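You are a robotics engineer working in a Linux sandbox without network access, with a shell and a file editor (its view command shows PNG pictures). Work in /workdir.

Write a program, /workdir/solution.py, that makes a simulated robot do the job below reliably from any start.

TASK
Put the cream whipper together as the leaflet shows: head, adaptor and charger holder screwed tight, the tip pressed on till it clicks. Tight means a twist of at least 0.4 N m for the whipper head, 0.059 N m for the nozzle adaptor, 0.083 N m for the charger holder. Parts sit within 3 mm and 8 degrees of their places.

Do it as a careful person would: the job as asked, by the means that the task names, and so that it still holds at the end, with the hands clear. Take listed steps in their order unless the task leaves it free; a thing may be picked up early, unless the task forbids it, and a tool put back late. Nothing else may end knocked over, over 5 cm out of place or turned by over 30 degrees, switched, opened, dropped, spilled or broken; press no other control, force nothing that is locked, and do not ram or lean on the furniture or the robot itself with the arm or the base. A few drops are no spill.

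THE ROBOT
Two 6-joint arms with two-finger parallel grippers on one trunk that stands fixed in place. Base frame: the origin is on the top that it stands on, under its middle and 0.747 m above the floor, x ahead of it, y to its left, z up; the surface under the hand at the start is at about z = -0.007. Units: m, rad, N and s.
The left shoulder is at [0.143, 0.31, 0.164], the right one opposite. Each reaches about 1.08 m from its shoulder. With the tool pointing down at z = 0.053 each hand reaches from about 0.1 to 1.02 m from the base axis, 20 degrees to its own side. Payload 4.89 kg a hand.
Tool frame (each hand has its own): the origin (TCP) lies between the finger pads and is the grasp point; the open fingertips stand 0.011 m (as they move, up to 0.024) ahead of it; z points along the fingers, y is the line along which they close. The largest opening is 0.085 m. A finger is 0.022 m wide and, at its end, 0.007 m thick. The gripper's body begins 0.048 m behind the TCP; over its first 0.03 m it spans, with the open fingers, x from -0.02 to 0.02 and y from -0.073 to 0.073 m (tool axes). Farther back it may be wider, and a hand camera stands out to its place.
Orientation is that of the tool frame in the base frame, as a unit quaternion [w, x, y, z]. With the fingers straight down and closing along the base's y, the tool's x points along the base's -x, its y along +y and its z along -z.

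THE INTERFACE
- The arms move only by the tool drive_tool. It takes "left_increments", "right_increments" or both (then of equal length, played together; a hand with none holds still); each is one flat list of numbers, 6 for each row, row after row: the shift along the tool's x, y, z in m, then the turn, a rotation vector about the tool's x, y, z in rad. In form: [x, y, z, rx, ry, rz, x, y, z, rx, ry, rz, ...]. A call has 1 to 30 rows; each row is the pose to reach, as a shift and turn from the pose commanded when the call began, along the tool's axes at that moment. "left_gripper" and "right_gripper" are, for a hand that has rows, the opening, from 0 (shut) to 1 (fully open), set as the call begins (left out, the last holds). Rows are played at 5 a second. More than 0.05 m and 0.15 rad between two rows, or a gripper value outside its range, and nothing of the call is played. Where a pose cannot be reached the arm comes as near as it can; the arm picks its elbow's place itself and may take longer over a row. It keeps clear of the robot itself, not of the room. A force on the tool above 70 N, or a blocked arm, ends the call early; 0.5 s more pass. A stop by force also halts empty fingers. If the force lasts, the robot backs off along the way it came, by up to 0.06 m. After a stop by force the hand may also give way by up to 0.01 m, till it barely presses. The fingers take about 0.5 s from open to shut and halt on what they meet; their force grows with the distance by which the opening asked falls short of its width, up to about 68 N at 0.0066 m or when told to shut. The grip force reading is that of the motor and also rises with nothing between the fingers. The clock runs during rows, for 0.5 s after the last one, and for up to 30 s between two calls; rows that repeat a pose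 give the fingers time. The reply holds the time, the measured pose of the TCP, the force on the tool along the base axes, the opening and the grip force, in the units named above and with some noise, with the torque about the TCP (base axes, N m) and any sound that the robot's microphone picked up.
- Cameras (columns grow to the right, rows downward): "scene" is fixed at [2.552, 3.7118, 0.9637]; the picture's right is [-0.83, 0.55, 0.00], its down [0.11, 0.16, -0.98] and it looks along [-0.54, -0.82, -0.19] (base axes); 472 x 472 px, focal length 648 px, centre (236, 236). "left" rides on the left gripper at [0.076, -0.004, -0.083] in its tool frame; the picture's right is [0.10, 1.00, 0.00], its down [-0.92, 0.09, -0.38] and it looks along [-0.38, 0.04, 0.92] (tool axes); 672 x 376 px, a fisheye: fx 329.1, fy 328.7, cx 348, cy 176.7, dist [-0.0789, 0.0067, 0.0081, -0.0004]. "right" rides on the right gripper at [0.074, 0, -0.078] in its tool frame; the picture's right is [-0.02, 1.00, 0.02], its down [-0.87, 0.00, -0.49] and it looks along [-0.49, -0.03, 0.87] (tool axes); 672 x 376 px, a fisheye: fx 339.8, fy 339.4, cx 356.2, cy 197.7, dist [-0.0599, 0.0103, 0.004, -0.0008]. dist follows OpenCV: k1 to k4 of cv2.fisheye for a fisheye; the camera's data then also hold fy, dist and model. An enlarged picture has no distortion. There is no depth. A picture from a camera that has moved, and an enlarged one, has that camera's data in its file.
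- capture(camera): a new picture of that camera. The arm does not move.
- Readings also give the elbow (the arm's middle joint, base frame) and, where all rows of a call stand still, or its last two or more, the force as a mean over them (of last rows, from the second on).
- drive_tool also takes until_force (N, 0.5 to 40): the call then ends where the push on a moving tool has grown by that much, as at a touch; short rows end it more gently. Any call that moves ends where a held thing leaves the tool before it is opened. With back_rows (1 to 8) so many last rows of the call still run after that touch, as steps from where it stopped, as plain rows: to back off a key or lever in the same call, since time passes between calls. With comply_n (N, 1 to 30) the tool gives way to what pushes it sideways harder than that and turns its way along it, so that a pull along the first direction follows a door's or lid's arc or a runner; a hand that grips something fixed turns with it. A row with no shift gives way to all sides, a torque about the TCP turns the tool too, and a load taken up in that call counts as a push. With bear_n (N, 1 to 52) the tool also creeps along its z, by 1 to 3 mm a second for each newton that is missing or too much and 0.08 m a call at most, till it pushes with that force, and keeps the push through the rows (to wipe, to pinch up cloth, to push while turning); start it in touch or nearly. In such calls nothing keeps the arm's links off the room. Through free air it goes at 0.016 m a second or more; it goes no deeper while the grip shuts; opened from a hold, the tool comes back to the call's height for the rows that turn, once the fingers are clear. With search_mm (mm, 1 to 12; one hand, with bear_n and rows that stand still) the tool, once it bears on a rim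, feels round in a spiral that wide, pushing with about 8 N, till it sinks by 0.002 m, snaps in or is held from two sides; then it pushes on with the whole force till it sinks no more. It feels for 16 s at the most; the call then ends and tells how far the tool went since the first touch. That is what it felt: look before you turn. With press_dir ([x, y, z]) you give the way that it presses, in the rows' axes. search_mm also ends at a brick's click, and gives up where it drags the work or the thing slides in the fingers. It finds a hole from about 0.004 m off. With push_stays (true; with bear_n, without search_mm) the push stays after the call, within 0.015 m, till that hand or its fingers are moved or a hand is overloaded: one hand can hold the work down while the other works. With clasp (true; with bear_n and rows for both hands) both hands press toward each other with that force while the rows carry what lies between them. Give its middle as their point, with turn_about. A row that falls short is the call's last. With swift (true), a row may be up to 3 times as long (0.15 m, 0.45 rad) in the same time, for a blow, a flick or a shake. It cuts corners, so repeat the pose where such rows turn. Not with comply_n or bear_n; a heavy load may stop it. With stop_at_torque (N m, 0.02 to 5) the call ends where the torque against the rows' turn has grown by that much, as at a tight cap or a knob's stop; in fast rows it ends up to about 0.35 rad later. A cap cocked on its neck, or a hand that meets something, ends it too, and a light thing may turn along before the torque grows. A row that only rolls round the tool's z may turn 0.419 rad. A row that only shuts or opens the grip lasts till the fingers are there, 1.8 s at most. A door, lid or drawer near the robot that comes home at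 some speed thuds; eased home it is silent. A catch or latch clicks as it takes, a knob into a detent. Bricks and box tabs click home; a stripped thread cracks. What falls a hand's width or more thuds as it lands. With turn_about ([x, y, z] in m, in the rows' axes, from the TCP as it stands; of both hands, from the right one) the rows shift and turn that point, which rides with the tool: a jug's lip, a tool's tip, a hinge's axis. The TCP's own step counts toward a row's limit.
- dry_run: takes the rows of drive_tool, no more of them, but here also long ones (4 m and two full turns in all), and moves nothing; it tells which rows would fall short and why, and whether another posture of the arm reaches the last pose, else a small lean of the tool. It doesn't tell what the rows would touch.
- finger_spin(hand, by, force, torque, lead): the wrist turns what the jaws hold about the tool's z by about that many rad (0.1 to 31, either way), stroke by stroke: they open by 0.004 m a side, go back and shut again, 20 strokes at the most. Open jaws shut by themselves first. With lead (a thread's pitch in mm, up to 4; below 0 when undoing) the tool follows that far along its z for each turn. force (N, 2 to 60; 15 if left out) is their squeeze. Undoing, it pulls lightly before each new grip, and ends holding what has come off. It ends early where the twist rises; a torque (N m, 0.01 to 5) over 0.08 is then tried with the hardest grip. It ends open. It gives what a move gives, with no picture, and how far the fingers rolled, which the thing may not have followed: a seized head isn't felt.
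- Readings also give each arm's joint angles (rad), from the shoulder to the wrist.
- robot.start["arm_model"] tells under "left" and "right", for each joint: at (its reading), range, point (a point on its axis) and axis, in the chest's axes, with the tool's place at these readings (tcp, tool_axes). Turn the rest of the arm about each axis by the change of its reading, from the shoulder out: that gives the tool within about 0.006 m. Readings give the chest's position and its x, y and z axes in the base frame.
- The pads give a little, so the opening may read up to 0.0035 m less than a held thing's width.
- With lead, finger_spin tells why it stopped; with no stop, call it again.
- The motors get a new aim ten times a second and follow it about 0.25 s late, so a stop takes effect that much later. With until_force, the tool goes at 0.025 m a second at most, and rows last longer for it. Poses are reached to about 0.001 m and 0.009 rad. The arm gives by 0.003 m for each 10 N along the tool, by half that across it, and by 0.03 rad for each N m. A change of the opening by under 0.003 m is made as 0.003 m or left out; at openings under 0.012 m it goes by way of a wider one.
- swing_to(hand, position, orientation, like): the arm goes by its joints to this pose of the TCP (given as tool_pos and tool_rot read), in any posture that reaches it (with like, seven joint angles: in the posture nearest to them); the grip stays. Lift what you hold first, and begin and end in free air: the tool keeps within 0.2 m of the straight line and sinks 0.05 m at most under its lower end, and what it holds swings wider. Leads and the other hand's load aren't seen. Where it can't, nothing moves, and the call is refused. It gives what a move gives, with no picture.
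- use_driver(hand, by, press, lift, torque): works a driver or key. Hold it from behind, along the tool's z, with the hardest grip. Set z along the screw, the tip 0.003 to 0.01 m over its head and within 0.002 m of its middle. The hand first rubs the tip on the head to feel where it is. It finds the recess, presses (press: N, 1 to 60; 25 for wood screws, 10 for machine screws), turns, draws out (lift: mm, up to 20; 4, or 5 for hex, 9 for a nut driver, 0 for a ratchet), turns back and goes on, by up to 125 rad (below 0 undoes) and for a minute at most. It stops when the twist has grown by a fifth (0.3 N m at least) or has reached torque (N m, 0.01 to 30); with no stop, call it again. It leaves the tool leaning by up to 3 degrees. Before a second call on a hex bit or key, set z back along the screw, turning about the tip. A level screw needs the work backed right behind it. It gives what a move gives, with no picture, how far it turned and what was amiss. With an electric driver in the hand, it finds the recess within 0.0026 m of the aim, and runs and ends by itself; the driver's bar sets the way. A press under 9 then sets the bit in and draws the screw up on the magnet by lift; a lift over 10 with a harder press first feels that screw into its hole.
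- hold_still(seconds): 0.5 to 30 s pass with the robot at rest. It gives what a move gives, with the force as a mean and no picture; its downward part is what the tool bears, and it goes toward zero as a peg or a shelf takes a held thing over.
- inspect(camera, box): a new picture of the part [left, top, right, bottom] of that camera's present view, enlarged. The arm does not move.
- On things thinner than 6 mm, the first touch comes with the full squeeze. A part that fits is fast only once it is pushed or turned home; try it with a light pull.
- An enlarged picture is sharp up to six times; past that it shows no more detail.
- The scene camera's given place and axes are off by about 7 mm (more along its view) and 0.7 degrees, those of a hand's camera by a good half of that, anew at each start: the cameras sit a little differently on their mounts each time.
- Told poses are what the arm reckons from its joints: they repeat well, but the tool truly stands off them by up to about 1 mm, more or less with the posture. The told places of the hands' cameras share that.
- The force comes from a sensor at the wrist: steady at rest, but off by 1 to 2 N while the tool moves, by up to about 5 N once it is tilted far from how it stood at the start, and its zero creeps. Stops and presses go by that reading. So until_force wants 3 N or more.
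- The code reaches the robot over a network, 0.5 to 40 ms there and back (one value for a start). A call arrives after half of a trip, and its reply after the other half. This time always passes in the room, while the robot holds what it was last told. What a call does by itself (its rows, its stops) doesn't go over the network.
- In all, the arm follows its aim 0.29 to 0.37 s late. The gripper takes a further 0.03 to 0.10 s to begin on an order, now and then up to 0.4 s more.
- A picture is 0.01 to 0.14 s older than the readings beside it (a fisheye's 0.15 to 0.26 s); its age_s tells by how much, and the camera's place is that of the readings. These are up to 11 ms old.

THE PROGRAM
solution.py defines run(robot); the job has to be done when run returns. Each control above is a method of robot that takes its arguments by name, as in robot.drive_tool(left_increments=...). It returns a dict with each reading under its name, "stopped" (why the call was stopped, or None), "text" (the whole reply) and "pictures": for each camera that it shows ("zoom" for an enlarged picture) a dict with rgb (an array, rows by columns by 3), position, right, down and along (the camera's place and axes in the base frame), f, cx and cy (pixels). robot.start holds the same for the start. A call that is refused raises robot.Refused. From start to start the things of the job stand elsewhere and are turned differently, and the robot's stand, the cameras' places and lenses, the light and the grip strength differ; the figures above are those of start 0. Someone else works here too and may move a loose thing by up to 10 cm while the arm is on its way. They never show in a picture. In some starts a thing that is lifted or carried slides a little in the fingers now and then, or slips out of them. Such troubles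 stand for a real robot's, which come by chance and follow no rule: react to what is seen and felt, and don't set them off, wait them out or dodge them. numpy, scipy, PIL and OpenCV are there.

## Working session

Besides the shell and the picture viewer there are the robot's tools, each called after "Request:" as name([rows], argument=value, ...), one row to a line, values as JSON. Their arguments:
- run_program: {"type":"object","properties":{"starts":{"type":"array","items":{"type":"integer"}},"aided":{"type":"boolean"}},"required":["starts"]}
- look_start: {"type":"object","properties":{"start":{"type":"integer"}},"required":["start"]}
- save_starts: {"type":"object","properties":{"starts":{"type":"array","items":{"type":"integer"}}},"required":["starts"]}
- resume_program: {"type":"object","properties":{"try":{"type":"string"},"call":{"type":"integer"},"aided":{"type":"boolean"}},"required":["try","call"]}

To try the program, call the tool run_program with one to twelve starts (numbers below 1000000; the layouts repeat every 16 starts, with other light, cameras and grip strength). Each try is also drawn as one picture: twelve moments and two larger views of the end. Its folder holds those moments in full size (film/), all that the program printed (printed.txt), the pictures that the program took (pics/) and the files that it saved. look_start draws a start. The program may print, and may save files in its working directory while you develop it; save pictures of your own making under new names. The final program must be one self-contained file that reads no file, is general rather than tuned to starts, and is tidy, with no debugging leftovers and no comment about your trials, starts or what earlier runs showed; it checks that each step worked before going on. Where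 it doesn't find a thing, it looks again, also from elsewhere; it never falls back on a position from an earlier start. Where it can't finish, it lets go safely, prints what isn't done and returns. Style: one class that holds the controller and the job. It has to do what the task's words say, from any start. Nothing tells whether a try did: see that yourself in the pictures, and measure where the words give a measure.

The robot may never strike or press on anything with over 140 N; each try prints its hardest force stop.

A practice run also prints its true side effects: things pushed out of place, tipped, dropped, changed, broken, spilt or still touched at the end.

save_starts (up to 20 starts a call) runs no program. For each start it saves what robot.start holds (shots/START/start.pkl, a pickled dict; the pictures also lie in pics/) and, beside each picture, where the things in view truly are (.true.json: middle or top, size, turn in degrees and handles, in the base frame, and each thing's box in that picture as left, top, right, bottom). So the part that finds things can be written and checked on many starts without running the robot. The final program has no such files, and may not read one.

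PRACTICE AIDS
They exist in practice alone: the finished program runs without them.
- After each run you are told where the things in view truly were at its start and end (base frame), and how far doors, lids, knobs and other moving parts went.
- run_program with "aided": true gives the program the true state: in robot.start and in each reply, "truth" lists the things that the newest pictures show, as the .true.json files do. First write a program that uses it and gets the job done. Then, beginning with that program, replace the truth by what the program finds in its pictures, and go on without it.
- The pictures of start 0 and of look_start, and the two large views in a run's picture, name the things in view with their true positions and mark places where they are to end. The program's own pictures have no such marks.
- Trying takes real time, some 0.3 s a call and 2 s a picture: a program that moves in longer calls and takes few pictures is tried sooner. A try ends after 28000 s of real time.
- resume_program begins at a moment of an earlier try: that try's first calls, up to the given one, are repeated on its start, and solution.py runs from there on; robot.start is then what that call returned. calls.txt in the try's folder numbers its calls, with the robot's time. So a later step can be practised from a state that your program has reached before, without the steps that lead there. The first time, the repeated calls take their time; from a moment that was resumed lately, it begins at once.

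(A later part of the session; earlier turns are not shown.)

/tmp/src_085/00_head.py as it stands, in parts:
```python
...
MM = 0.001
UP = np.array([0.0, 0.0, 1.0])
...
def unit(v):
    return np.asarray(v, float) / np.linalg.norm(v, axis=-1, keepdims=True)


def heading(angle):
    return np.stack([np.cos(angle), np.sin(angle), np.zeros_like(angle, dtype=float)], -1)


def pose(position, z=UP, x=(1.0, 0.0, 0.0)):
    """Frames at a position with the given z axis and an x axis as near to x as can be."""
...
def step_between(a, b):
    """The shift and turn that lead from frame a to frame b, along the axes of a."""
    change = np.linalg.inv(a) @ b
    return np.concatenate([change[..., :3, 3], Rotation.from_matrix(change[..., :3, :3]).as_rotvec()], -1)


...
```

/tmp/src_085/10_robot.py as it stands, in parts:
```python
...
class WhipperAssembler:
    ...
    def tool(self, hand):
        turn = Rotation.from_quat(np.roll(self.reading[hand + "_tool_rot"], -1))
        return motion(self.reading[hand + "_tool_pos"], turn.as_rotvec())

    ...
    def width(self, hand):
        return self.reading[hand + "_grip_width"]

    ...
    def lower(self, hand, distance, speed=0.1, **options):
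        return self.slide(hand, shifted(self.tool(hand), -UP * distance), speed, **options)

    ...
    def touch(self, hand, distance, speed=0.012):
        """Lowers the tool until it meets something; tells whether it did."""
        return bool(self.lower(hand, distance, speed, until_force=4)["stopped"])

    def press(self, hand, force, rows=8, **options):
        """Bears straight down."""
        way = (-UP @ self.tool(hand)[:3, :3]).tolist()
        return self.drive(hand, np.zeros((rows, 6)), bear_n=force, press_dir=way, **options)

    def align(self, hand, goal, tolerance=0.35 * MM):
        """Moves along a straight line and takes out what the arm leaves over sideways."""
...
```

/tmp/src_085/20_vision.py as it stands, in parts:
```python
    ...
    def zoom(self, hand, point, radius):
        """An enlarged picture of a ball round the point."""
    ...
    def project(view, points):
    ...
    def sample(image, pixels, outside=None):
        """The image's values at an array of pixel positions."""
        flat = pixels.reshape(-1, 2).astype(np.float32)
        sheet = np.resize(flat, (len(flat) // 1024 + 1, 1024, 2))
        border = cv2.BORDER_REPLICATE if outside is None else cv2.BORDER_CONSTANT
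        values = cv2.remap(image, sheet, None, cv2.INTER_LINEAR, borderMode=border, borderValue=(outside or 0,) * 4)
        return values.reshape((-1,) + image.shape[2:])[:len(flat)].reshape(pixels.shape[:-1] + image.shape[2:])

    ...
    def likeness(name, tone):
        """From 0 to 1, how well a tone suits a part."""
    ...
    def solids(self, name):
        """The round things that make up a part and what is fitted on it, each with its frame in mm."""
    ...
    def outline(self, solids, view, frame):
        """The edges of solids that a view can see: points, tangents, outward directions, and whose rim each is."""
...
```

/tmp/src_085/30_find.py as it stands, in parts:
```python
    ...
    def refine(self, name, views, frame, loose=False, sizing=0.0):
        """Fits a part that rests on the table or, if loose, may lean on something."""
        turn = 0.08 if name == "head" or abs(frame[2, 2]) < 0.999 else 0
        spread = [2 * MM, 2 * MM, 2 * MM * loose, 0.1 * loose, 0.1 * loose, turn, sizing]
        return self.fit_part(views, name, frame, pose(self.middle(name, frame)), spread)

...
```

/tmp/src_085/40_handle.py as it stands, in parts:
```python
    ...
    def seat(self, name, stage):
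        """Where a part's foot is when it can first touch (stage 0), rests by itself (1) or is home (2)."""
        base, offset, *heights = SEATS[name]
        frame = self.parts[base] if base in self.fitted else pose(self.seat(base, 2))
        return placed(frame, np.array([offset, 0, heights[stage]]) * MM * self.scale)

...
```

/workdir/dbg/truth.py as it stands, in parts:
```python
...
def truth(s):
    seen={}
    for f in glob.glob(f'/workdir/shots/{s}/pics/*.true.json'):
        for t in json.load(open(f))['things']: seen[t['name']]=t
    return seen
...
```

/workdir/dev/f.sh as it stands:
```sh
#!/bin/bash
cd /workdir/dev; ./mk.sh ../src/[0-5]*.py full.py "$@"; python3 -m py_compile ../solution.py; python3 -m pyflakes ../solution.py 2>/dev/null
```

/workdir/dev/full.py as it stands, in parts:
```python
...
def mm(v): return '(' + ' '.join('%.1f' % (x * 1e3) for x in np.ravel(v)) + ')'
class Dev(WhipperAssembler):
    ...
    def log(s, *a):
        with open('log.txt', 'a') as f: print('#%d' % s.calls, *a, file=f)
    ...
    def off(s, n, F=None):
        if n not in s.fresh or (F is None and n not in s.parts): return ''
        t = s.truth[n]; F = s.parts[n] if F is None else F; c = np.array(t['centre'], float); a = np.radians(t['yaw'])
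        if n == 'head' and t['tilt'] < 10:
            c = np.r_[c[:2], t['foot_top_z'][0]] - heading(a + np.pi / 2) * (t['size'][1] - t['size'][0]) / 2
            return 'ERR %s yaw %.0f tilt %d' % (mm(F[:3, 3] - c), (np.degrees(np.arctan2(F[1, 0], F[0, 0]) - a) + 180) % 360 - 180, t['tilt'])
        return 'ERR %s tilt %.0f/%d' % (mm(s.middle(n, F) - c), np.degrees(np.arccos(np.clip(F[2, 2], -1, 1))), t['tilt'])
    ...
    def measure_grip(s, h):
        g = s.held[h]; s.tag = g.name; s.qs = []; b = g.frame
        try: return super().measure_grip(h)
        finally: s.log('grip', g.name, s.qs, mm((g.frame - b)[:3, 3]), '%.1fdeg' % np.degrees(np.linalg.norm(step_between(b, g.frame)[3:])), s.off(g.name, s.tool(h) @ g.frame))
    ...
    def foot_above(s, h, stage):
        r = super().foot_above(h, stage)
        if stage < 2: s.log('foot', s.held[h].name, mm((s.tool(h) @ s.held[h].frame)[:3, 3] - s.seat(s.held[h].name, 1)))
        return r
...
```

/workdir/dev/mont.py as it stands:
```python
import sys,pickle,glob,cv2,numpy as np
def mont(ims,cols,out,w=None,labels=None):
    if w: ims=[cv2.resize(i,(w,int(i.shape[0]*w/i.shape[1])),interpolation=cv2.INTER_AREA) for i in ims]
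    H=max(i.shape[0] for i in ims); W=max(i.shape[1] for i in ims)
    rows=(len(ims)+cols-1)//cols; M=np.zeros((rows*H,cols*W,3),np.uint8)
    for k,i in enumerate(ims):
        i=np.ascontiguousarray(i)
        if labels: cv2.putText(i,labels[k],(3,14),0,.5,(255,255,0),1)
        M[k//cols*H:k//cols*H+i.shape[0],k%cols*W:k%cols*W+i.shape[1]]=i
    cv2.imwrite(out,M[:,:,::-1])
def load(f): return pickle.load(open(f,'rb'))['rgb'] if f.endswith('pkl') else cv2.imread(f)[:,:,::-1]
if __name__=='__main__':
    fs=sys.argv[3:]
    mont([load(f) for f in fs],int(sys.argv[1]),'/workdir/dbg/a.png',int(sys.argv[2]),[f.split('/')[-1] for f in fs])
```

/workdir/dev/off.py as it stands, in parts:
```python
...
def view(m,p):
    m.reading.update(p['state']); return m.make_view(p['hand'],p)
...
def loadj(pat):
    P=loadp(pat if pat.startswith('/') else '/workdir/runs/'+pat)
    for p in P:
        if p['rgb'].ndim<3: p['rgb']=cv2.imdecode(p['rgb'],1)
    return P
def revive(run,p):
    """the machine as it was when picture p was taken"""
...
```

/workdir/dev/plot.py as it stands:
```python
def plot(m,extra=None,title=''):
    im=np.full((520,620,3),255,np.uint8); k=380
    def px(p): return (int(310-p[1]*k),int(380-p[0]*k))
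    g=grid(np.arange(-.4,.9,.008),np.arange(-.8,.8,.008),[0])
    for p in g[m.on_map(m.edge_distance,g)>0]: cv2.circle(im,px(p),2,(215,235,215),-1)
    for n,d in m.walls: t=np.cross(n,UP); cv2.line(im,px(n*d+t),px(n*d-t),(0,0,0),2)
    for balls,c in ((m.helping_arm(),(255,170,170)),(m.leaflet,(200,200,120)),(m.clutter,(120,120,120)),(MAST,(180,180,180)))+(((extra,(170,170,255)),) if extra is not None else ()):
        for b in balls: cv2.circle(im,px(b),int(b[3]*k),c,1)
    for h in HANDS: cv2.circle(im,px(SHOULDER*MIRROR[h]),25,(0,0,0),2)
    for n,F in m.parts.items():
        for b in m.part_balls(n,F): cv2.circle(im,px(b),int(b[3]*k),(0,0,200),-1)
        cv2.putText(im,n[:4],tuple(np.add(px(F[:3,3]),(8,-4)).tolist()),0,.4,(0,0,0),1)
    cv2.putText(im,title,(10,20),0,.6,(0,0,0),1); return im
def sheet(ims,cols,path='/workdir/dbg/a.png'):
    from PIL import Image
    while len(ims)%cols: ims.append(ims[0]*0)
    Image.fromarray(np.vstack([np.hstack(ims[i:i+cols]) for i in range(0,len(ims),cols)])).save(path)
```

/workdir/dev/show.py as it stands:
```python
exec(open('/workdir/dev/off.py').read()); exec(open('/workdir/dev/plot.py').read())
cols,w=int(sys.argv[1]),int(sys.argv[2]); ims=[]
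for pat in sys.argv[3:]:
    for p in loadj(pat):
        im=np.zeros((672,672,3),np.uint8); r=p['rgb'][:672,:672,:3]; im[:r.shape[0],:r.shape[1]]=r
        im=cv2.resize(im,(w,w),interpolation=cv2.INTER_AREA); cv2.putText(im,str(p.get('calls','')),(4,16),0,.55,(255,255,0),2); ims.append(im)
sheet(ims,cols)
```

View /workdir/dbg/a.png

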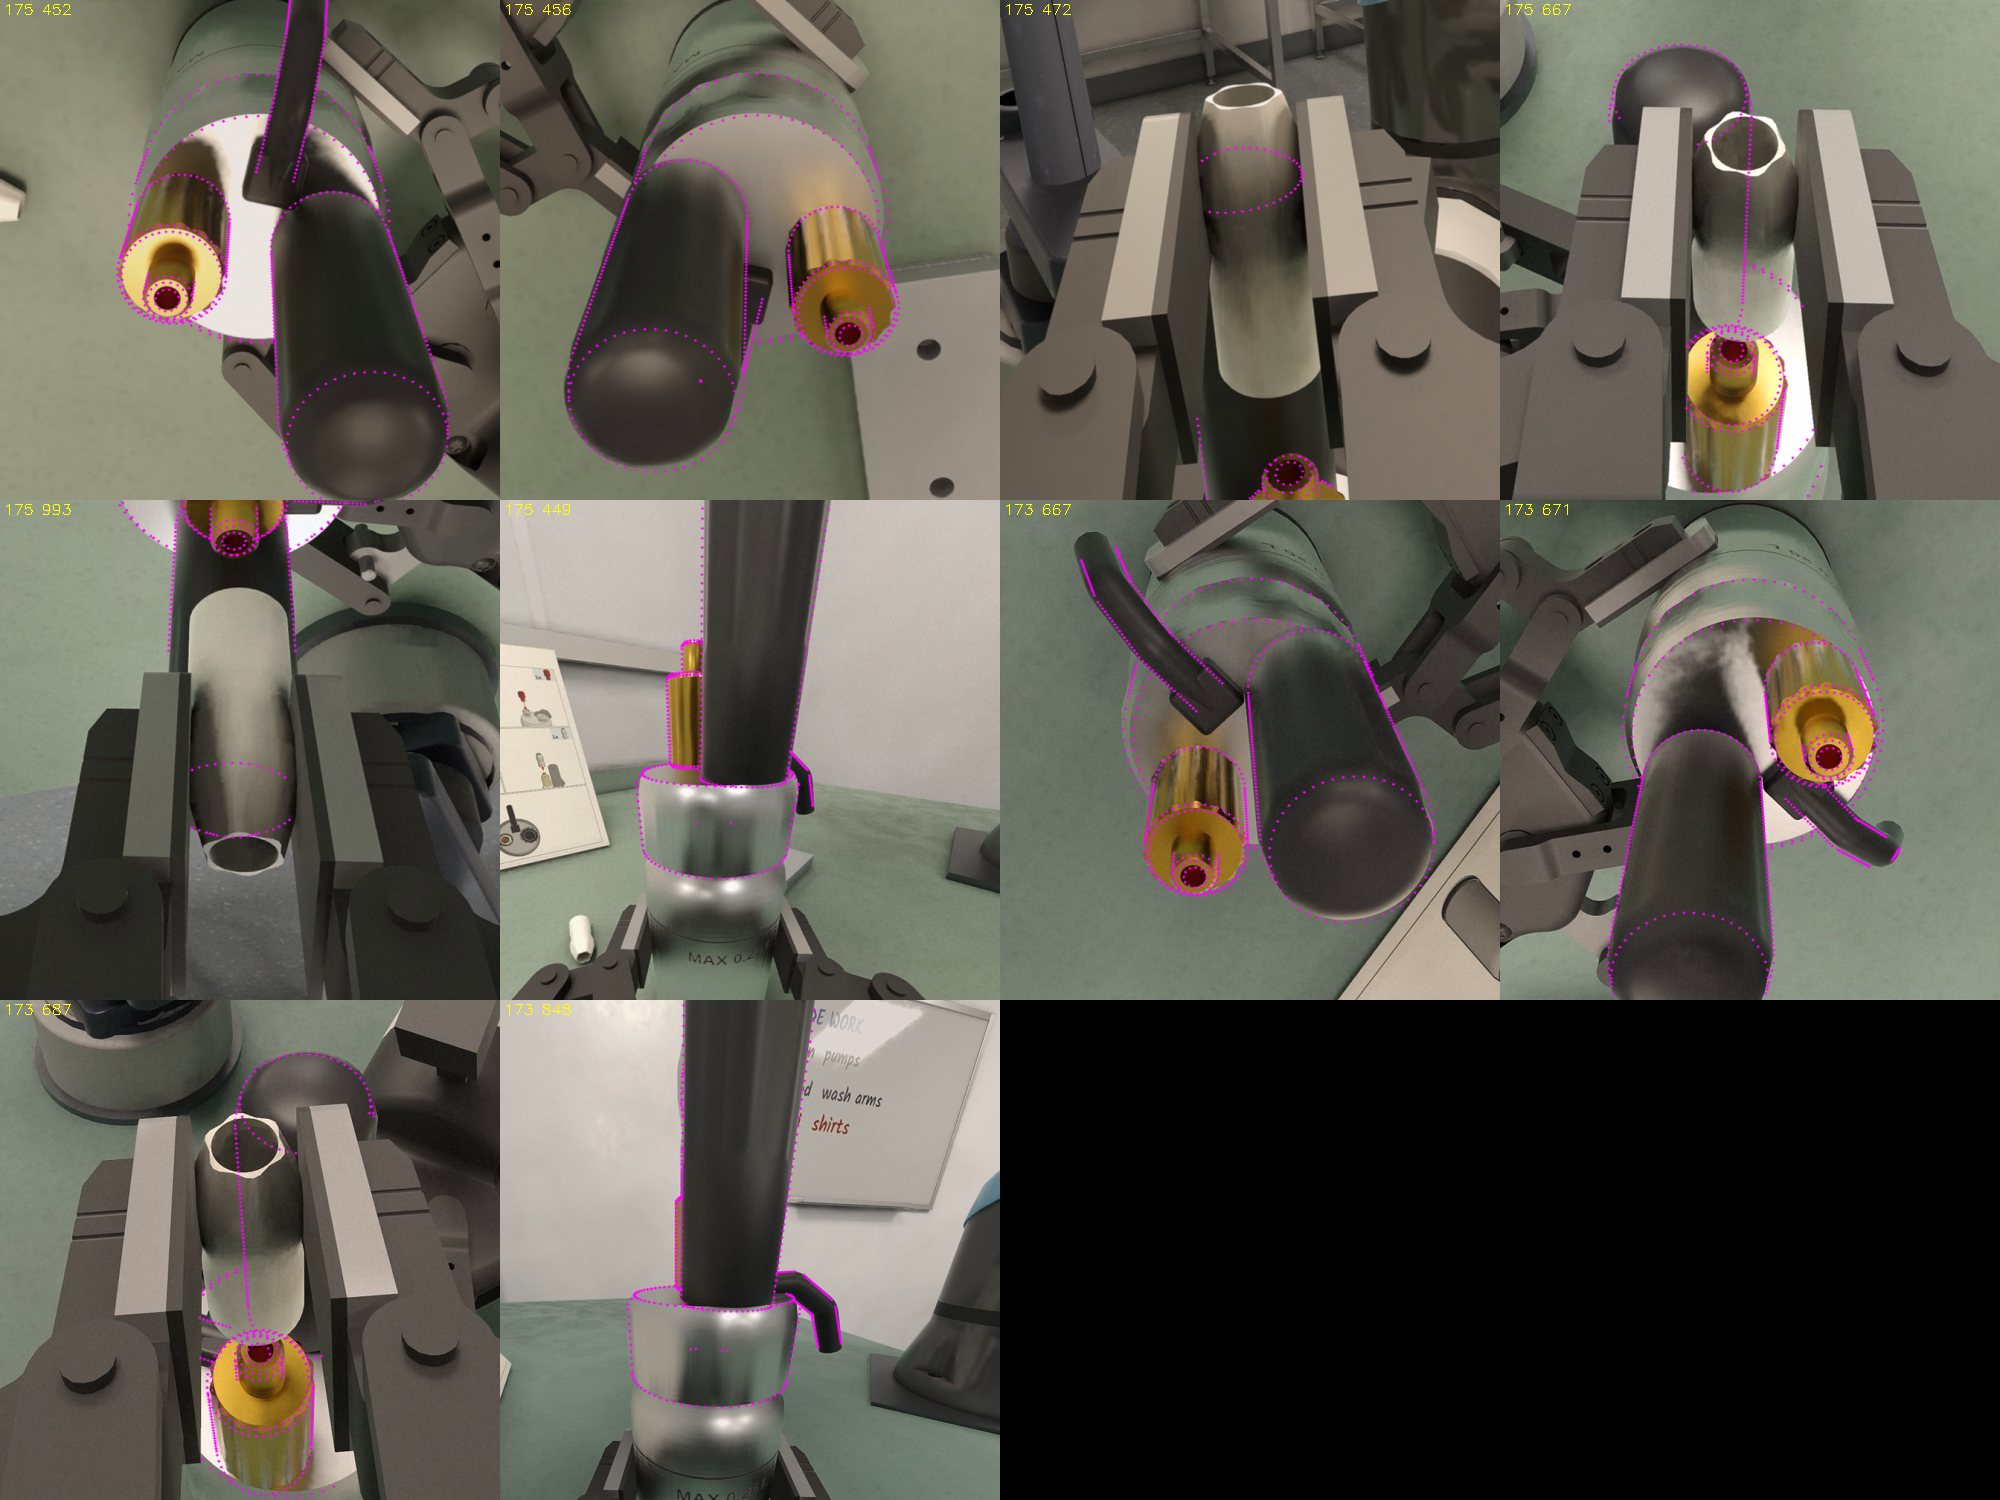

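```bash
cd /workdir/dev; cat > /tmp/t.py <<'EOF'
exec(open('/workdir/dev/off.py').read())
import re,os
for d in sorted(glob.glob('/workdir/runs/085_start*')+glob.glob('/workdir/runs/067_start*')):
    run=os.path.basename(d); L=open(d+'/log.txt').read().split('\n'); last=-9
    for l in L:
        g=re.match(r'#(\d+) foot tip \((.*)\)',l)
        if not g: continue
        c=int(g[1]); 
        if c-last<3: continue
        last=c; foot=np.array(g[2].split(),float)
        fs=sorted(glob.glob(d+'/p*.pkl')); num=lambda f:int(os.path.basename(f)[1:5])
        gp=[f for f in fs if 'measure_grip_tip' in f and num(f)<c][-1]; mp=[f for f in fs if '_measure_head' in f and num(f)<c][-2:]
        p=loadj(gp)[0]; m=revive(run,p); A=m.parts['adaptor']; seat=m.seat('tip',0)
        V=[view(m,loadj(f)[0]) for f in mp]
        def fit(V,z=0):
            S=m.solids('adaptor'); sized=A@np.diag([MM*m.scale]*3+[1])
            def ol(v,at):
                o=m.outline(S,v,at); k=o[0][:,2]>at[2,3]+27*MM*m.scale; return tuple(x[k] for x in o)
            F,q=m.fit(V,ol,sized,pose(seat),[MM,MM,z*MM,0,0,0,0]); return (F[:3,3]-np.r_[seat[:2],A[2,3]])*1e3,q
        a,qa=fit(V,1); a0=[fit([v])[0][:2].round(1) for v in V]
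        v=view(m,p); b,qb=fit([v]); T=m.tool(p['hand'])
        print(run[-3:],c,'s%.3f'%m.scale,'foot',foot,'two',a.round(1),'%.2f'%qa,*a0,'grip',b[:2].round(1),'%.2f'%qb,'across %.1f'%((b-np.r_[foot[:2],0])@T[:3,1]),'true',((np.array(p['truth']['adaptor']['centre'])-seat)[:2]*1e3).round(1),'y',T[:2,1].round(1))
EOF
python3 - < /tmp/t.py
```

```text
100 638 s1.004 foot [ 0.4  0.3 -1. ] two [ 0.3 -0.3 -1.1] 0.34 [-0.1  0.4] [ 0.3 -0.6] grip [-0.5  0.3] 0.33 across -0.6 true [-0.4 -0.6] y [0.6 0.8]
101 575 s1.043 foot [-0.3  0.1  3.2] two [-0.2  0.1  0. ] 0.36 [-0.1  0. ] [-0.3  0.1] grip [0.2 0.3] 0.31 across 0.1 true [-0.   0.1] y [ 0.5 -0.9]
102 521 s1.060 foot [0.2 0.1 1.7] two [-0.2  0.1  0.5] 0.42 [-0.   0.2] [-0.3 -0.1] grip [-0.6 -0.1] 0.00 across -0.6 true [ 0.1 -0.4] y [0.5 0.9]
104 764 s1.059 foot [-0.4  0.4  1.5] two [-0.3 -0.3 -0.9] 0.38 [-0.4 -0.7] [-0.   0.1] grip [-1.6  0.2] 0.63 across -0.8 true [ 0.1 -0.1] y [0.5 0.9]
108 1063 s1.026 foot [ 0.3 -0.3  3.5] two [ 0.1  0.2 -1. ] 0.26 [ 0.  -0.5] [0.1 0.6] grip [-0.1  0.2] 0.00 across -0.2 true [-0.1  0.3] y [0.9 0.3]
161 625 s1.075 foot [-0.  -0.1  1.4] two [ 0.1 -0.2 -0.8] 0.35 [-0.6 -0.5] [ 0.4 -0.5] grip [-0.1 -0.3] 0.24 across -0.1 true [-0.2  0.1] y [-0.6  0.8]
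163 630 s1.004 foot [-0.1  0.2  1. ] two [ 0.2  0.1 -0.5] 0.33 [ 0.3 -0.3] [-0.   0.2] grip [ 0.1 -0.3] 0.22 across -0.3 true [0.6 0.2] y [-1.   0.3]
167 726 s1.056 foot [-0.3  0.1  2.4] two [ 0.   0.  -0.6] 0.36 [-0.1 -0.1] [0.3 0.3] grip [-0.  0.] 0.00 across -0.3 true [-0.1  0.9] y [-0.6  0.8]
169 705 s1.005 foot [-0.1  0.1  5.5] two [-0.1 -0.4 -0.5] 0.31 [ 0.  -0.7] [-0.1 -0.2] grip [-0.  -0.7] 0.25 across 0.6 true [ 0.  -0.7] y [-0.7 -0.7]
170 946 s1.033 foot [ 0.2 -0.   2.3] two [-0.  -0.   0.2] 0.41 [-0.1  0.1] [ 0.  -0.1] grip [0. 0.] 0.00 across 0.1 true [-0.2  0.1] y [-0.6  0.8]
171 653 s1.051 foot [-0.5 -0.3  3.4] two [0.1 0.2 0.1] 0.31 [0.1 0.1] [-0.1  0.4] grip [-0.4 -0.1] 0.44 across -0.1 true [0.3 0.5] y [ 0.6 -0.8]
172 755 s1.024 foot [-0.6  0.1  2.6] two [-0.   0.4 -0.9] 0.27 [-0.3 -0.4] [0.2 0.6] grip [-0.2 -0.2] 0.39 across -0.4 true [0.4 1.1] y [-0.2  1. ]
173 693 s1.040 foot [0.5 0.  5.2] two [ 0.1  0.  -1.1] 0.33 [-0.6 -0.3] [0.5 0.2] grip [-0.4  0.7] 0.34 across 0.1 true [-0.6  0.8] y [0.5 0.9]
173 754 s1.040 foot [-0.8  0.4  4.9] two [ 0.3 -0.2 -1.8] 0.31 [-0.8  0.3] [ 0.6 -0.7] grip [-0.8  1. ] 0.39 across 0.5 true [-0.9  1.6] y [0.5 0.9]
173 837 s1.040 foot [0.1 0.7 4.2] two [ 0.3 -0.1 -1.6] 0.36 [-0.  -0.7] [0.4 0.7] grip [-0.5  0.7] 0.19 across -0.5 true [0.1 1.2] y [0.9 0.3]
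174 673 s1.114 foot [ 0.1 -0.3  4.1] two [-0.3 -0.1 -0.9] 0.28 [-0.4 -0.4] [0.3 0.4] grip [0.2 0.1] 0.31 across 0.3 true [-0.8 -0.2] y [0.9 0.5]
175 475 s1.034 foot [ 0.  -0.2  4.7] two [ 0.6 -0.  -1.2] 0.35 [ 0.5 -0.5] [-0.   0.7] grip [-0.   0.2] 0.34 across 0.3 true [0.5 0.2] y [0.5 0.9]
175 610 s1.034 foot [-0.3 -0.2  4.8] two [-0.3  0.2  0.8] 0.41 [0.1 0.3] [-0.6 -0. ] grip [-0.3 -0.1] 0.38 across 0.1 true [-0.3  0. ] y [0.7 0.7]
175 673 s1.034 foot [-0.  -0.1  5.3] two [-0.2  0.1  1.1] 0.43 [-0.2  0.5] [ 0.1 -0.5] grip [0.4 0.3] 0.36 across 0.6 true [0.3 0.5] y [0.6 0.8]
175 717 s1.034 foot [-0.2 -0.1  4.8] two [ 0.  -0.4  0.3] 0.28 [ 0.2 -0.4] [-0.2 -0.3] grip [-0.1 -0.3] 0.38 across -0.0 true [-0.8 -0.4] y [0.8 0.6]
175 759 s1.034 foot [-0.2  0.6  3.3] two [ 0.  -0.3 -0.1] 0.25 [ 0.  -0.2] [-0.1  0.6] grip [0.2 0.3] 0.43 across 0.1 true [-0.4 -0.1] y [0.8 0.6]
175 843 s1.034 foot [0.3 0.6 5.5] two [-0.4  0.4  0.5] 0.34 [-0.1 -0.2] [-0.2  0.5] grip [0.4 0.3] 0.41 across -0.1 true [0.2 0.2] y [0.8 0.6]
175 883 s1.034 foot [-0.7  0.1  4.3] two [-0.4  0.   0.7] 0.37 [0.3 0.1] [-0.4 -0.1] grip [-0.  0.] 0.00 across 0.1 true [0.3 0. ] y [-0. -1.]
175 998 s1.034 foot [ 0.2 -0.2  4. ] two [-0.5  0.   0.1] 0.28 [-0.3 -0.2] [-0.5  0.1] grip [-0.7  0.1] 0.37 across 0.1 true [-0.5  0.4] y [-0.4 -0.9]
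175 1224 s1.034 foot [ 0.7 -0.   5.9] two [ 0.4  1.1 -1.8] 0.43 [0.6 0.4] [0.1 1.3] grip [-0.4  1. ] 0.16 across -0.2 true [0.5 1. ] y [0.8 0.6]
```

```bash
cd /workdir/dev; cat fr.sh; cat mk.sh; ls
```

```text
#!/bin/bash
# fr.sh RUN CALL files : build with the program's state of that run at (or just before) that call; files define exp(s)
cd /workdir/dev; python3 - "$1" "$2" <<'P' > /tmp/state.py
import sys,glob,re,pickle,base64,zlib
from types import SimpleNamespace
run,call=sys.argv[1],int(sys.argv[2])
S=sorted((int(re.findall(r'state(\d+)',f)[0]),f) for f in glob.glob(f'/workdir/runs/{run}/state*.pkl')); S=[x for x in S if x[0]<=call]
d=pickle.load(open(S[-1][1],'rb'))
P=sorted((int(re.findall(r'/p(\d+)_',f)[0]),f) for f in glob.glob(f'/workdir/runs/{run}/p0*.pkl')); P=[x for x in P if S[-1][0]<x[0]<=call]
if P: d.update(pickle.load(open(P[-1][1],'rb'))['me'])
d['calls']=call
print("STATE=%r"%base64.b64encode(zlib.compress(pickle.dumps(d))).decode())
print('''
def run(robot):
    import base64, zlib
    Dev.SAVE = False; s = Dev(robot); n = s.calls; Dev.SAVE = True; t = s.truth
    s.__dict__.update(pickle.loads(zlib.decompress(base64.b64decode(STATE)))); s.calls += n; s.truth.update(t); s.edge_distance = s.edge_distance.astype(float)
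    try: exp(s)
    except SystemExit: pass
''')
P
shift; shift; ./f.sh /tmp/state.py "$@"
#!/bin/bash
cd /workdir/dev; cat "$@" > ../solution.py
base.py
cal0.py
cm.py
cmpz.py
col.py
devmix.py
e1.py
e10.py
e11.py
e12.py
e13.py
e14.py
e15.py
e16.py
e17.py
e18.py
e19.py
e2.py
e20.py
e21.py
e3.py
e4.py
e5.py
e6.py
e7.py
e8.py
e9.py
ed.py
exp.py
f.sh
fake.py
fing.py
fk.sh
fr.sh
full.py
h1.py
h10.py
h11.py
h12.py
h13.py
h14.py
h15.py
h16.py
h2.py
h3.py
h4.py
h5.py
h6.py
h7.py
h8.py
h9.py
hc.py
hm.py
hw.py
k1.py
k2.py
kit.py
mk.sh
mont.py
mos.py
off.py
plot.py
pr.sh
queue
rect.py
rect2.py
show.py
sv.py
t1.py
t10.py
t11.py
t2.py
t3.py
t4.py
t5.py
t6.py
t7.py
t8.py
t9.py
top.py
worlds.py
x.sh
x1.py
xr.sh
```

```bash
cd /workdir/dev; cat > p1.py <<'EOF'

def exp(s):
    h=s.worker; g=s.held[h]; log=s.log; s.log=lambda *a:None
    s.measure_grip(h)
    X=(s.tool(h)@g.frame)[:3,0]
    pts=[(0,0)]+[tuple(r*heading(a)[:2]) for r,n in ((.6,6),(1.2,10),(2.0,8),(3.0,4)) for a in np.arange(n)*2*np.pi/n]
    for x,y in pts:
        frame=pose(s.seat('tip',0)+UP*.004+np.array([x,y,0])*MM,UP,X)
        s.align(h,frame@np.linalg.inv(g.frame)); F0=np.array(s.reading[h+'_force'])
        s.touch(h,s.foot_above(h,2),0.006)
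        print((round(x,1),round(y,1)),mm((s.tool(h)@g.frame)[:3,3]-s.seat('tip',1)),(np.array(s.reading[h+'_force'])-F0).round(1),s.width(h),s.clicked)
        if s.clicked: break
        s.lower(h,s.foot_above(h,0)-.004,.02)
    s.log=log; s.measure_grip(h)
EOF
./fr.sh 085_start175 472 p1.py
cat > /tmp/hol.py <<'EOF'
exec(open('/workdir/dev/off.py').read())
import os
out=[]
for d in sorted(glob.glob('/workdir/runs/085_start*')+glob.glob('/workdir/runs/067_start*')):
    run=os.path.basename(d)
    for f in sorted(glob.glob(d+'/p*sight_holder*'))[:1]:
        p=loadj(f)[0]; m=revive(run,p); v=view(m,p); F,q,_=m.refine('holder',[v],m.parts['holder'])
        P,T,O,ow=m.outline(m.solids('holder'),v,F@np.diag([MM*m.scale]*3+[1])); k=ow=='holder'
        px=m.project(v,P[k]); n=unit(m.project(v,P[k]+.01*T[k])-px)[:,::-1]*[1,-1]; n*=np.sign(np.sum((m.project(v,P[k]+.01*O[k])-px)*n,1))[:,None]
        s=''
        for off in (-4,-12,4):
            t=m.sample(v.tone,px+n*off); s+=' | %s like %.2f'%(np.percentile(t,[20,80],axis=0).T.ravel().round(2),m.likeness('holder',t).mean())
        print(run[-3:],'q%.2f'%q,'rim %d/%d'%(k.sum(),len(k)),s,flush=True)
EOF
(python3 - < /tmp/hol.py > /tmp/hol.txt 2>&1 &)
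```

```text
(no output)
```

Request:
resume_program(try="085_start175", call=472, aided=true)

```text
start 175: the program ran to its end; ended at 1080 s after 156 calls; force stops 0; side effects: whipper bottle is still touched; whipper tip is still touched; picture: runs/086_start175/film.png
truly, at the start (base frame, m): whipper bottle middle [0.252, -0.029, 0.055], turned 156.0 degrees; head gasket middle [0.366, 0.275, -0.003], turned -7.0 degrees; valve piston middle [0.381, -0.22, 0.003], turned -132.0 degrees; gas charger middle [0.146, -0.111, 0.023], turned -2.0 degrees; whipper head middle [0.346, 0.087, 0.012], turned -116.0 degrees; nozzle adaptor middle [0.401, 0.097, 0.002], turned -77.0 degrees; charger holder middle [0.469, 0.204, 0.005], turned -172.0 degrees; piping tip middle [0.357, 0.0, 0.0], turned -20.0 degrees; leaflet middle [0.645, 0.063, 0.119], turned -104.0 degrees; grey drying board middle [0.305, -0.178, 0.0], turned -88.0 degrees
truly, at the end (base frame, m): whipper bottle middle [0.247, -0.024, 0.055], turned 147.0 degrees; whipper head middle [0.243, -0.035, 0.126], turned 161.0 degrees; nozzle adaptor middle [0.262, -0.029, 0.153], turned -69.0 degrees; charger holder middle [0.232, -0.019, 0.17], turned -129.0 degrees; piping tip middle [0.265, -0.036, 0.196], turned -30.0 degrees; grey drying board middle [0.305, -0.178, 0.0], turned -88.0 degrees; leaflet middle [0.645, 0.063, 0.119], turned -104.0 degrees
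(0, 0) (-0.2 0.6 4.2) [ 0.2 -0.1  1.5] 0.0163 False
(np.float64(0.6), np.float64(0.0)) (0.1 -0.1 4.5) [0.1 1.  0.1] 0.0163 False
(np.float64(0.3), np.float64(0.5)) (-0.2 0.5 4.2) [-0.9  0.2  1.7] 0.0163 False
(np.float64(-0.3), np.float64(0.5)) (-0.2 0.4 4.1) [-0.2  0.2  1.2] 0.0163 False
(np.float64(-0.6), np.float64(0.0)) (-0.4 0.6 4.1) [0.4 0.5 0.6] 0.0163 False
(np.float64(-0.3), np.float64(-0.5)) (-0.5 0.3 4.0) [1.3 0.1 1.9] 0.0163 False
(np.float64(0.3), np.float64(-0.5)) (-0.1 0.1 4.2) [0.4 0.8 0.4] 0.0163 False
(np.float64(1.2), np.float64(0.0)) (1.2 -0.2 4.0) [0.2 0.4 0.9] 0.0163 False
(np.float64(1.0), np.float64(0.7)) (1.0 0.5 4.0) [-0.9  0.5  1.5] 0.0163 False
(np.float64(0.4), np.float64(1.1)) (0.1 0.9 4.1) [-0.1  0.3  1.8] 0.0163 False
(np.float64(-0.4), np.float64(1.1)) (-0.3 1.0 4.0) [-1.2  1.2  1.8] 0.0163 False
(np.float64(-1.0), np.float64(0.7)) (-0.7 1.0 3.9) [0.6 0.3 0.7] 0.0163 False
(np.float64(-1.2), np.float64(0.0)) (-1.3 0.1 3.8) [0.9 0.7 1. ] 0.0163 False
(np.float64(-1.0), np.float64(-0.7)) (-0.9 -0.3 3.9) [0.5 0.5 1.3] 0.0163 False
(np.float64(-0.4), np.float64(-1.1)) (-0.9 -0.7 4.0) [1.3 1.  1.1] 0.0163 False
(np.float64(0.4), np.float64(-1.1)) (-0.6 -0.6 5.0) [ 0.2  0.3 -0.1] 0.0163 False
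(np.float64(1.0), np.float64(-0.7)) (1.1 -0.4 3.5) [0.2 0.1 1.8] 0.0163 False
(np.float64(2.0), np.float64(0.0)) (1.4 -0.3 3.5) [-0.4  1.6  1.5] 0.0163 False
(np.float64(1.4), np.float64(1.4)) (0.9 0.7 3.7) [-2.2  0.8  1.1] 0.0163 False
(np.float64(0.0), np.float64(2.0)) (0.3 1.8 4.0) [-0.4  0.1  0.1] 0.0163 False
(np.float64(-1.4), np.float64(1.4)) (-1.4 1.3 4.2) [0.3 0.3 0.1] 0.0163 False
(np.float64(-2.0), np.float64(0.0)) (-1.2 0.3 3.6) [1.1 2.4 1. ] 0.0163 False
(np.float64(-1.4), np.float64(-1.4)) (-1.6 -1.5 4.1) [0.  0.5 1. ] 0.0163 False
(np.float64(-0.0), np.float64(-2.0)) (-0.4 -2.3 4.0) [0.2 0.  0.8] 0.0163 False
(np.float64(1.4), np.float64(-1.4)) (1.7 -1.2 3.8) [-0.1  0.3  1.1] 0.0163 False
(np.float64(3.0), np.float64(0.0)) (3.2 -0.0 3.5) [0.  0.3 1.2] 0.0163 False
(np.float64(0.0), np.float64(3.0)) (-1.0 2.4 3.6) [-0.3 -0.5  1.6] 0.0163 False
(np.float64(-3.0), np.float64(0.0)) (-2.9 -0.0 4.5) [-0.3 -0.3  0.2] 0.0163 False
(np.float64(-0.0), np.float64(-3.0)) (-0.6 -2.7 3.9) [ 0.7 -0.7  1.8] 0.0163 False
```

```bash
cd /workdir; cat runs/086*/printed.txt | sed 's/np.float64//g'; cat runs/086*/log.txt; cat /tmp/hol.txt
```

```text
(0, 0) (-0.2 0.6 4.2) [ 0.2 -0.1  1.5] 0.0163 False
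((0.6), (0.0)) (0.1 -0.1 4.5) [0.1 1.  0.1] 0.0163 False
((0.3), (0.5)) (-0.2 0.5 4.2) [-0.9  0.2  1.7] 0.0163 False
((-0.3), (0.5)) (-0.2 0.4 4.1) [-0.2  0.2  1.2] 0.0163 False
((-0.6), (0.0)) (-0.4 0.6 4.1) [0.4 0.5 0.6] 0.0163 False
((-0.3), (-0.5)) (-0.5 0.3 4.0) [1.3 0.1 1.9] 0.0163 False
((0.3), (-0.5)) (-0.1 0.1 4.2) [0.4 0.8 0.4] 0.0163 False
((1.2), (0.0)) (1.2 -0.2 4.0) [0.2 0.4 0.9] 0.0163 False
((1.0), (0.7)) (1.0 0.5 4.0) [-0.9  0.5  1.5] 0.0163 False
((0.4), (1.1)) (0.1 0.9 4.1) [-0.1  0.3  1.8] 0.0163 False
((-0.4), (1.1)) (-0.3 1.0 4.0) [-1.2  1.2  1.8] 0.0163 False
((-1.0), (0.7)) (-0.7 1.0 3.9) [0.6 0.3 0.7] 0.0163 False
((-1.2), (0.0)) (-1.3 0.1 3.8) [0.9 0.7 1. ] 0.0163 False
((-1.0), (-0.7)) (-0.9 -0.3 3.9) [0.5 0.5 1.3] 0.0163 False
((-0.4), (-1.1)) (-0.9 -0.7 4.0) [1.3 1.  1.1] 0.0163 False
((0.4), (-1.1)) (-0.6 -0.6 5.0) [ 0.2  0.3 -0.1] 0.0163 False
((1.0), (-0.7)) (1.1 -0.4 3.5) [0.2 0.1 1.8] 0.0163 False
((2.0), (0.0)) (1.4 -0.3 3.5) [-0.4  1.6  1.5] 0.0163 False
((1.4), (1.4)) (0.9 0.7 3.7) [-2.2  0.8  1.1] 0.0163 False
((0.0), (2.0)) (0.3 1.8 4.0) [-0.4  0.1  0.1] 0.0163 False
((-1.4), (1.4)) (-1.4 1.3 4.2) [0.3 0.3 0.1] 0.0163 False
((-2.0), (0.0)) (-1.2 0.3 3.6) [1.1 2.4 1. ] 0.0163 False
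((-1.4), (-1.4)) (-1.6 -1.5 4.1) [0.  0.5 1. ] 0.0163 False
((-0.0), (-2.0)) (-0.4 -2.3 4.0) [0.2 0.  0.8] 0.0163 False
((1.4), (-1.4)) (1.7 -1.2 3.8) [-0.1  0.3  1.1] 0.0163 False
((3.0), (0.0)) (3.2 -0.0 3.5) [0.  0.3 1.2] 0.0163 False
((0.0), (3.0)) (-1.0 2.4 3.6) [-0.3 -0.5  1.6] 0.0163 False
((-3.0), (0.0)) (-2.9 -0.0 4.5) [-0.3 -0.3  0.2] 0.0163 False
((-0.0), (-3.0)) (-0.6 -2.7 3.9) [ 0.7 -0.7  1.8] 0.0163 False
#628 grip tip [0.37, 0.36] (-0.2 0.3 2.6) 4.7deg ERR (-0.6 0.6 -0.0) tilt 5/6
100 q0.21 rim 151/178  | [-0.03  0.01  0.06  0.09 -0.65 -0.11] like 0.26 | [ 0.02  0.08  0.09  0.12 -0.96 -0.32] like 0.65 | [ 0.01  0.02  0.06  0.08 -0.34  0.02] like 0.12
101 q0.35 rim 151/178  | [-0.03  0.01  0.01  0.03 -0.79 -0.31] like 0.40 | [ 0.04  0.11  0.04  0.08 -1.14 -0.52] like 0.75 | [-0.01  0.01 -0.01  0.01 -0.15  0.01] like 0.04
102 q0.31 rim 152/177  | [ 0.09  0.13  0.14  0.18 -0.85 -0.58] like 0.84 | [ 0.13  0.22  0.15  0.2  -0.96 -0.72] like 0.98 | [ 0.07  0.1   0.09  0.11 -0.61 -0.13] like 0.42
104 q0.31 rim 150/175  | [-0.02  0.03 -0.01  0.04 -0.92 -0.53] like 0.71 | [ 0.03  0.09  0.01  0.07 -0.97 -0.85] like 0.96 | [-0.02  0.01 -0.02 -0.   -0.53 -0.1 ] like 0.28
108 q0.21 rim 171/220  | [-0.01  0.03 -0.04  0.01 -0.76 -0.29] like 0.56 | [ 0.05  0.1   0.    0.04 -0.84 -0.65] like 0.94 | [-0.02  0.02 -0.01  0.01 -0.73  0.09] like 0.38
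t98 q0.42 rim 146/165  | [-0.04 -0.01 -0.01  0.01 -1.04 -0.88] like 0.44 | [ 0.02  0.06  0.03  0.06 -1.19 -1.08] like 0.99 | [-0.    0.03 -0.01  0.02 -0.25  0.  ] like 0.00
160 q0.15 rim 152/177  | [-0.14 -0.1   0.02  0.04 -0.84 -0.4 ] like 0.05 | [-0.1  -0.02  0.03  0.09 -0.93 -0.61] like 0.26 | [-0.11 -0.09  0.02  0.04 -0.61  0.1 ] like 0.00
161 q0.21 rim 151/178  | [ 0.    0.04  0.05  0.07 -0.64 -0.06] like 0.22 | [ 0.07  0.12  0.08  0.12 -0.91 -0.31] like 0.62 | [-0.02  0.    0.05  0.09 -0.29  0.17] like 0.08
163 q0.39 rim 151/178  | [ 0.    0.04 -0.    0.01 -0.86 -0.46] like 0.71 | [ 0.05  0.12  0.01  0.05 -1.26 -0.72] like 0.94 | [-0.04  0.   -0.01  0.   -0.6   0.01] like 0.12
167 q0.21 rim 152/177  | [-0.06 -0.    0.11  0.17 -1.19 -0.65] like 0.37 | [-0.04  0.05  0.14  0.2  -1.34 -0.89] like 0.73 | [-0.07 -0.04  0.1   0.11 -0.84 -0.36] like 0.08
169 q0.26 rim 148/173  | [ 0.01  0.04 -0.01  0.02 -0.77 -0.48] like 0.74 | [ 0.04  0.14  0.02  0.08 -0.84 -0.74] like 0.94 | [-0.01  0.03 -0.01  0.02 -0.61 -0.01] like 0.33
170 q0.15 rim 151/178  | [-0.12 -0.07 -0.11 -0.09 -0.81 -0.19] like 0.00 | [-0.07  0.   -0.08 -0.04 -1.1  -0.49] like 0.32 | [-0.09 -0.07 -0.12 -0.1  -0.37 -0.  ] like 0.00
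171 q0.25 rim 150/175  | [-0.03  0.   -0.06 -0.05 -0.64 -0.33] like 0.41 | [ 0.01  0.06 -0.04 -0.   -0.78 -0.55] like 0.79 | [-0.02  0.01 -0.02 -0.   -0.43 -0.05] like 0.11
172 q0.25 rim 150/175  | [-0.02  0.06 -0.04  0.02 -0.97 -0.75] like 0.73 | [ 0.    0.1  -0.01  0.04 -1.16 -0.9 ] like 0.89 | [-0.01  0.02 -0.03 -0.01 -0.79 -0.2 ] like 0.37
173 q0.45 rim 172/183  | [-0.04  0.06 -0.1  -0.05 -0.91 -0.63] like 0.57 | [ 0.04  0.09 -0.05 -0.02 -1.02 -0.85] like 0.95 | [-0.01  0.04 -0.08 -0.06 -0.63 -0.1 ] like 0.16
174 q0.36 rim 173/222  | [ 0.02  0.07  0.07  0.09 -0.82 -0.55] like 0.83 | [ 0.07  0.15  0.07  0.13 -1.01 -0.83] like 0.97 | [ 0.01  0.05  0.01  0.04 -0.54 -0.08] like 0.23
175 q0.20 rim 150/175  | [-0.03  0.01 -0.01  0.02 -0.83 -0.39] like 0.41 | [-0.01  0.09  0.01  0.05 -0.87 -0.57] like 0.72 | [-0.    0.01 -0.03 -0.   -0.42 -0.02] like 0.16
```

```bash
cd /workdir/dev; cat > p2.py <<'EOF'

def exp(s):
    h=s.worker; g=s.held[h]; log=s.log
    s.measure_grip(h); H0=s.tool(s.helper)
    X=(s.tool(h)@g.frame)[:3,0]
    frame=pose(s.seat('tip',0)+UP*.004,UP,X)
    s.align(h,frame@np.linalg.inv(g.frame)); F0=np.array(s.reading[h+'_force'])
    r=s.lower(h,s.foot_above(h,2),0.006,until_force=4); print(r['text'])
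    def show(t):
        s.tag=t; s.zoom(h,s.seat('tip',0),.012); s.zoom(s.helper,s.seat('tip',0),.012)
        print(t,mm((s.tool(h)@g.frame)[:3,3]-s.seat('tip',1)),(np.array(s.reading[h+'_force'])-F0).round(1),s.width(h),s.clicked,'helper',mm((s.tool(s.helper)-H0)[:3,3]),step_between(H0,s.tool(s.helper))[3:].round(3),s.reading[s.helper+'_force'],s.truth['tip']['centre'],s.truth['tip']['tilt'],s.truth['tip']['foot_top_z'],s.truth['adaptor']['centre'],s.truth['adaptor']['foot_top_z'])
    show('touch')
    for f in (8,14,20,28):
        s.press(h,f); show(str(f))
EOF
./fr.sh 085_start175 472 p2.py
```

```text
(no output)
```

Request:
resume_program(try="085_start175", call=472, aided=true)

```text
start 175: the program ran to its end; ended at 931 s after 26 calls; force stops 0; side effects: whipper bottle is still touched; whipper tip is still touched; picture: runs/087_start175/film.png
truly, at the start (base frame, m): whipper bottle middle [0.252, -0.029, 0.055], turned 156.0 degrees; head gasket middle [0.366, 0.275, -0.003], turned -7.0 degrees; valve piston middle [0.381, -0.22, 0.003], turned -132.0 degrees; gas charger middle [0.146, -0.111, 0.023], turned -2.0 degrees; whipper head middle [0.346, 0.087, 0.012], turned -116.0 degrees; nozzle adaptor middle [0.401, 0.097, 0.002], turned -77.0 degrees; charger holder middle [0.469, 0.204, 0.005], turned -172.0 degrees; piping tip middle [0.357, 0.0, 0.0], turned -20.0 degrees; leaflet middle [0.645, 0.063, 0.119], turned -104.0 degrees; grey drying board middle [0.305, -0.178, 0.0], turned -88.0 degrees
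truly, at the end (base frame, m): whipper bottle middle [0.25, -0.027, 0.055], turned 147.0 degrees; whipper head middle [0.246, -0.039, 0.126], turned 161.0 degrees; nozzle adaptor middle [0.265, -0.033, 0.152], turned -69.0 degrees; charger holder middle [0.235, -0.022, 0.17], turned -129.0 degrees; piping tip middle [0.265, -0.033, 0.188], turned -31.0 degrees; grey drying board middle [0.305, -0.178, 0.0], turned -88.0 degrees; leaflet middle [0.645, 0.063, 0.119], turned -104.0 degrees
time_s: 921.3
left_tool_pos: [0.2432, -0.0199, 0.0635]
left_tool_rot: [0.288, 0.645, -0.288, 0.646]
left_force: [2.1, -0.8, -0.1]
left_ft_torque: [-0.13, -0.16, -0.21]
left_grip_width: 0.0563
left_finger_force: 54.7
left_joint angles: [0.948, 0.422, 0.0, 2.594, 1.447, -1.677, 0.0]
left_elbow: [0.1559, 0.275, 0.5521]
right_tool_pos: [0.2829, -0.0432, 0.1956]
right_tool_rot: [0.759, -0.155, -0.598, -0.206]
right_force: [-4.0, -6.0, 2.4]
right_ft_torque: [-0.3, 0.03, -1.12]
right_grip_width: 0.0163
right_finger_force: 63.1
right_joint angles: [0.276, 0.604, 0.0, 1.766, 0.463, 0.805, -0.25]
right_elbow: [0.29, -0.348, 0.514]
right joints allow a turn about the tool's z of: [3.316, -2.793]
chest position: [-0.0, 0.0001, 0.164]
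chest axes: [[1.0, 0.0, 0.0], [0.0, 1.0, 0.0], [0.0, 0.0, 1.0]]
stopped in row 6 (right hand): the force on the tool changed by as much as was asked; the commanded pose now lies on the row's line, as far along as the tool got
touch (-0.2 -0.1 3.8) [0.9 0.5 0.4] 0.0163 False helper (0.0 -0.1 0.0) [ 0.001 -0.002  0.001] [2.1, -0.8, -0.1] [0.265, -0.033, 0.192] 1 [0.171, 0.212] [0.266, -0.033, 0.153] [0.133, 0.172]
8 (-0.5 0.6 3.4) [0.3 0.3 3.3] 0.0163 False helper (-0.1 0.2 0.0) [-0.002 -0.002  0.001] [2.9, -1.8, -1.1] [0.265, -0.033, 0.191] 1 [0.17, 0.212] [0.266, -0.033, 0.153] [0.133, 0.172]
14 (-0.4 0.2 2.7) [ 2.5  1.  10.6] 0.0163 False helper (-0.1 0.2 0.0) [ 0.001 -0.002  0.001] [3.5, -1.9, -1.2] [0.265, -0.033, 0.19] 1 [0.17, 0.211] [0.266, -0.033, 0.153] [0.133, 0.172]
20 (-0.8 0.6 0.8) [ 1.8  3.2 15.7] 0.0163 False helper (-0.2 0.2 0.0) [ 0.001 -0.002  0.001] [1.2, 1.6, 2.3] [0.265, -0.033, 0.189] 1 [0.168, 0.209] [0.265, -0.033, 0.153] [0.133, 0.172]
28 (-1.0 0.6 -0.2) [ 4.   1.  25.1] 0.0163 False helper (-0.2 0.3 0.0) [-0.001 -0.001 -0.001] [1.4, 0.6, -0.2] [0.265, -0.033, 0.188] 1 [0.167, 0.208] [0.265, -0.033, 0.152] [0.133, 0.172]
```

```bash
cd /workdir; cd dev; python3 show.py 5 380 '087*/p*_x_*'
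```

```text
(no output)
```

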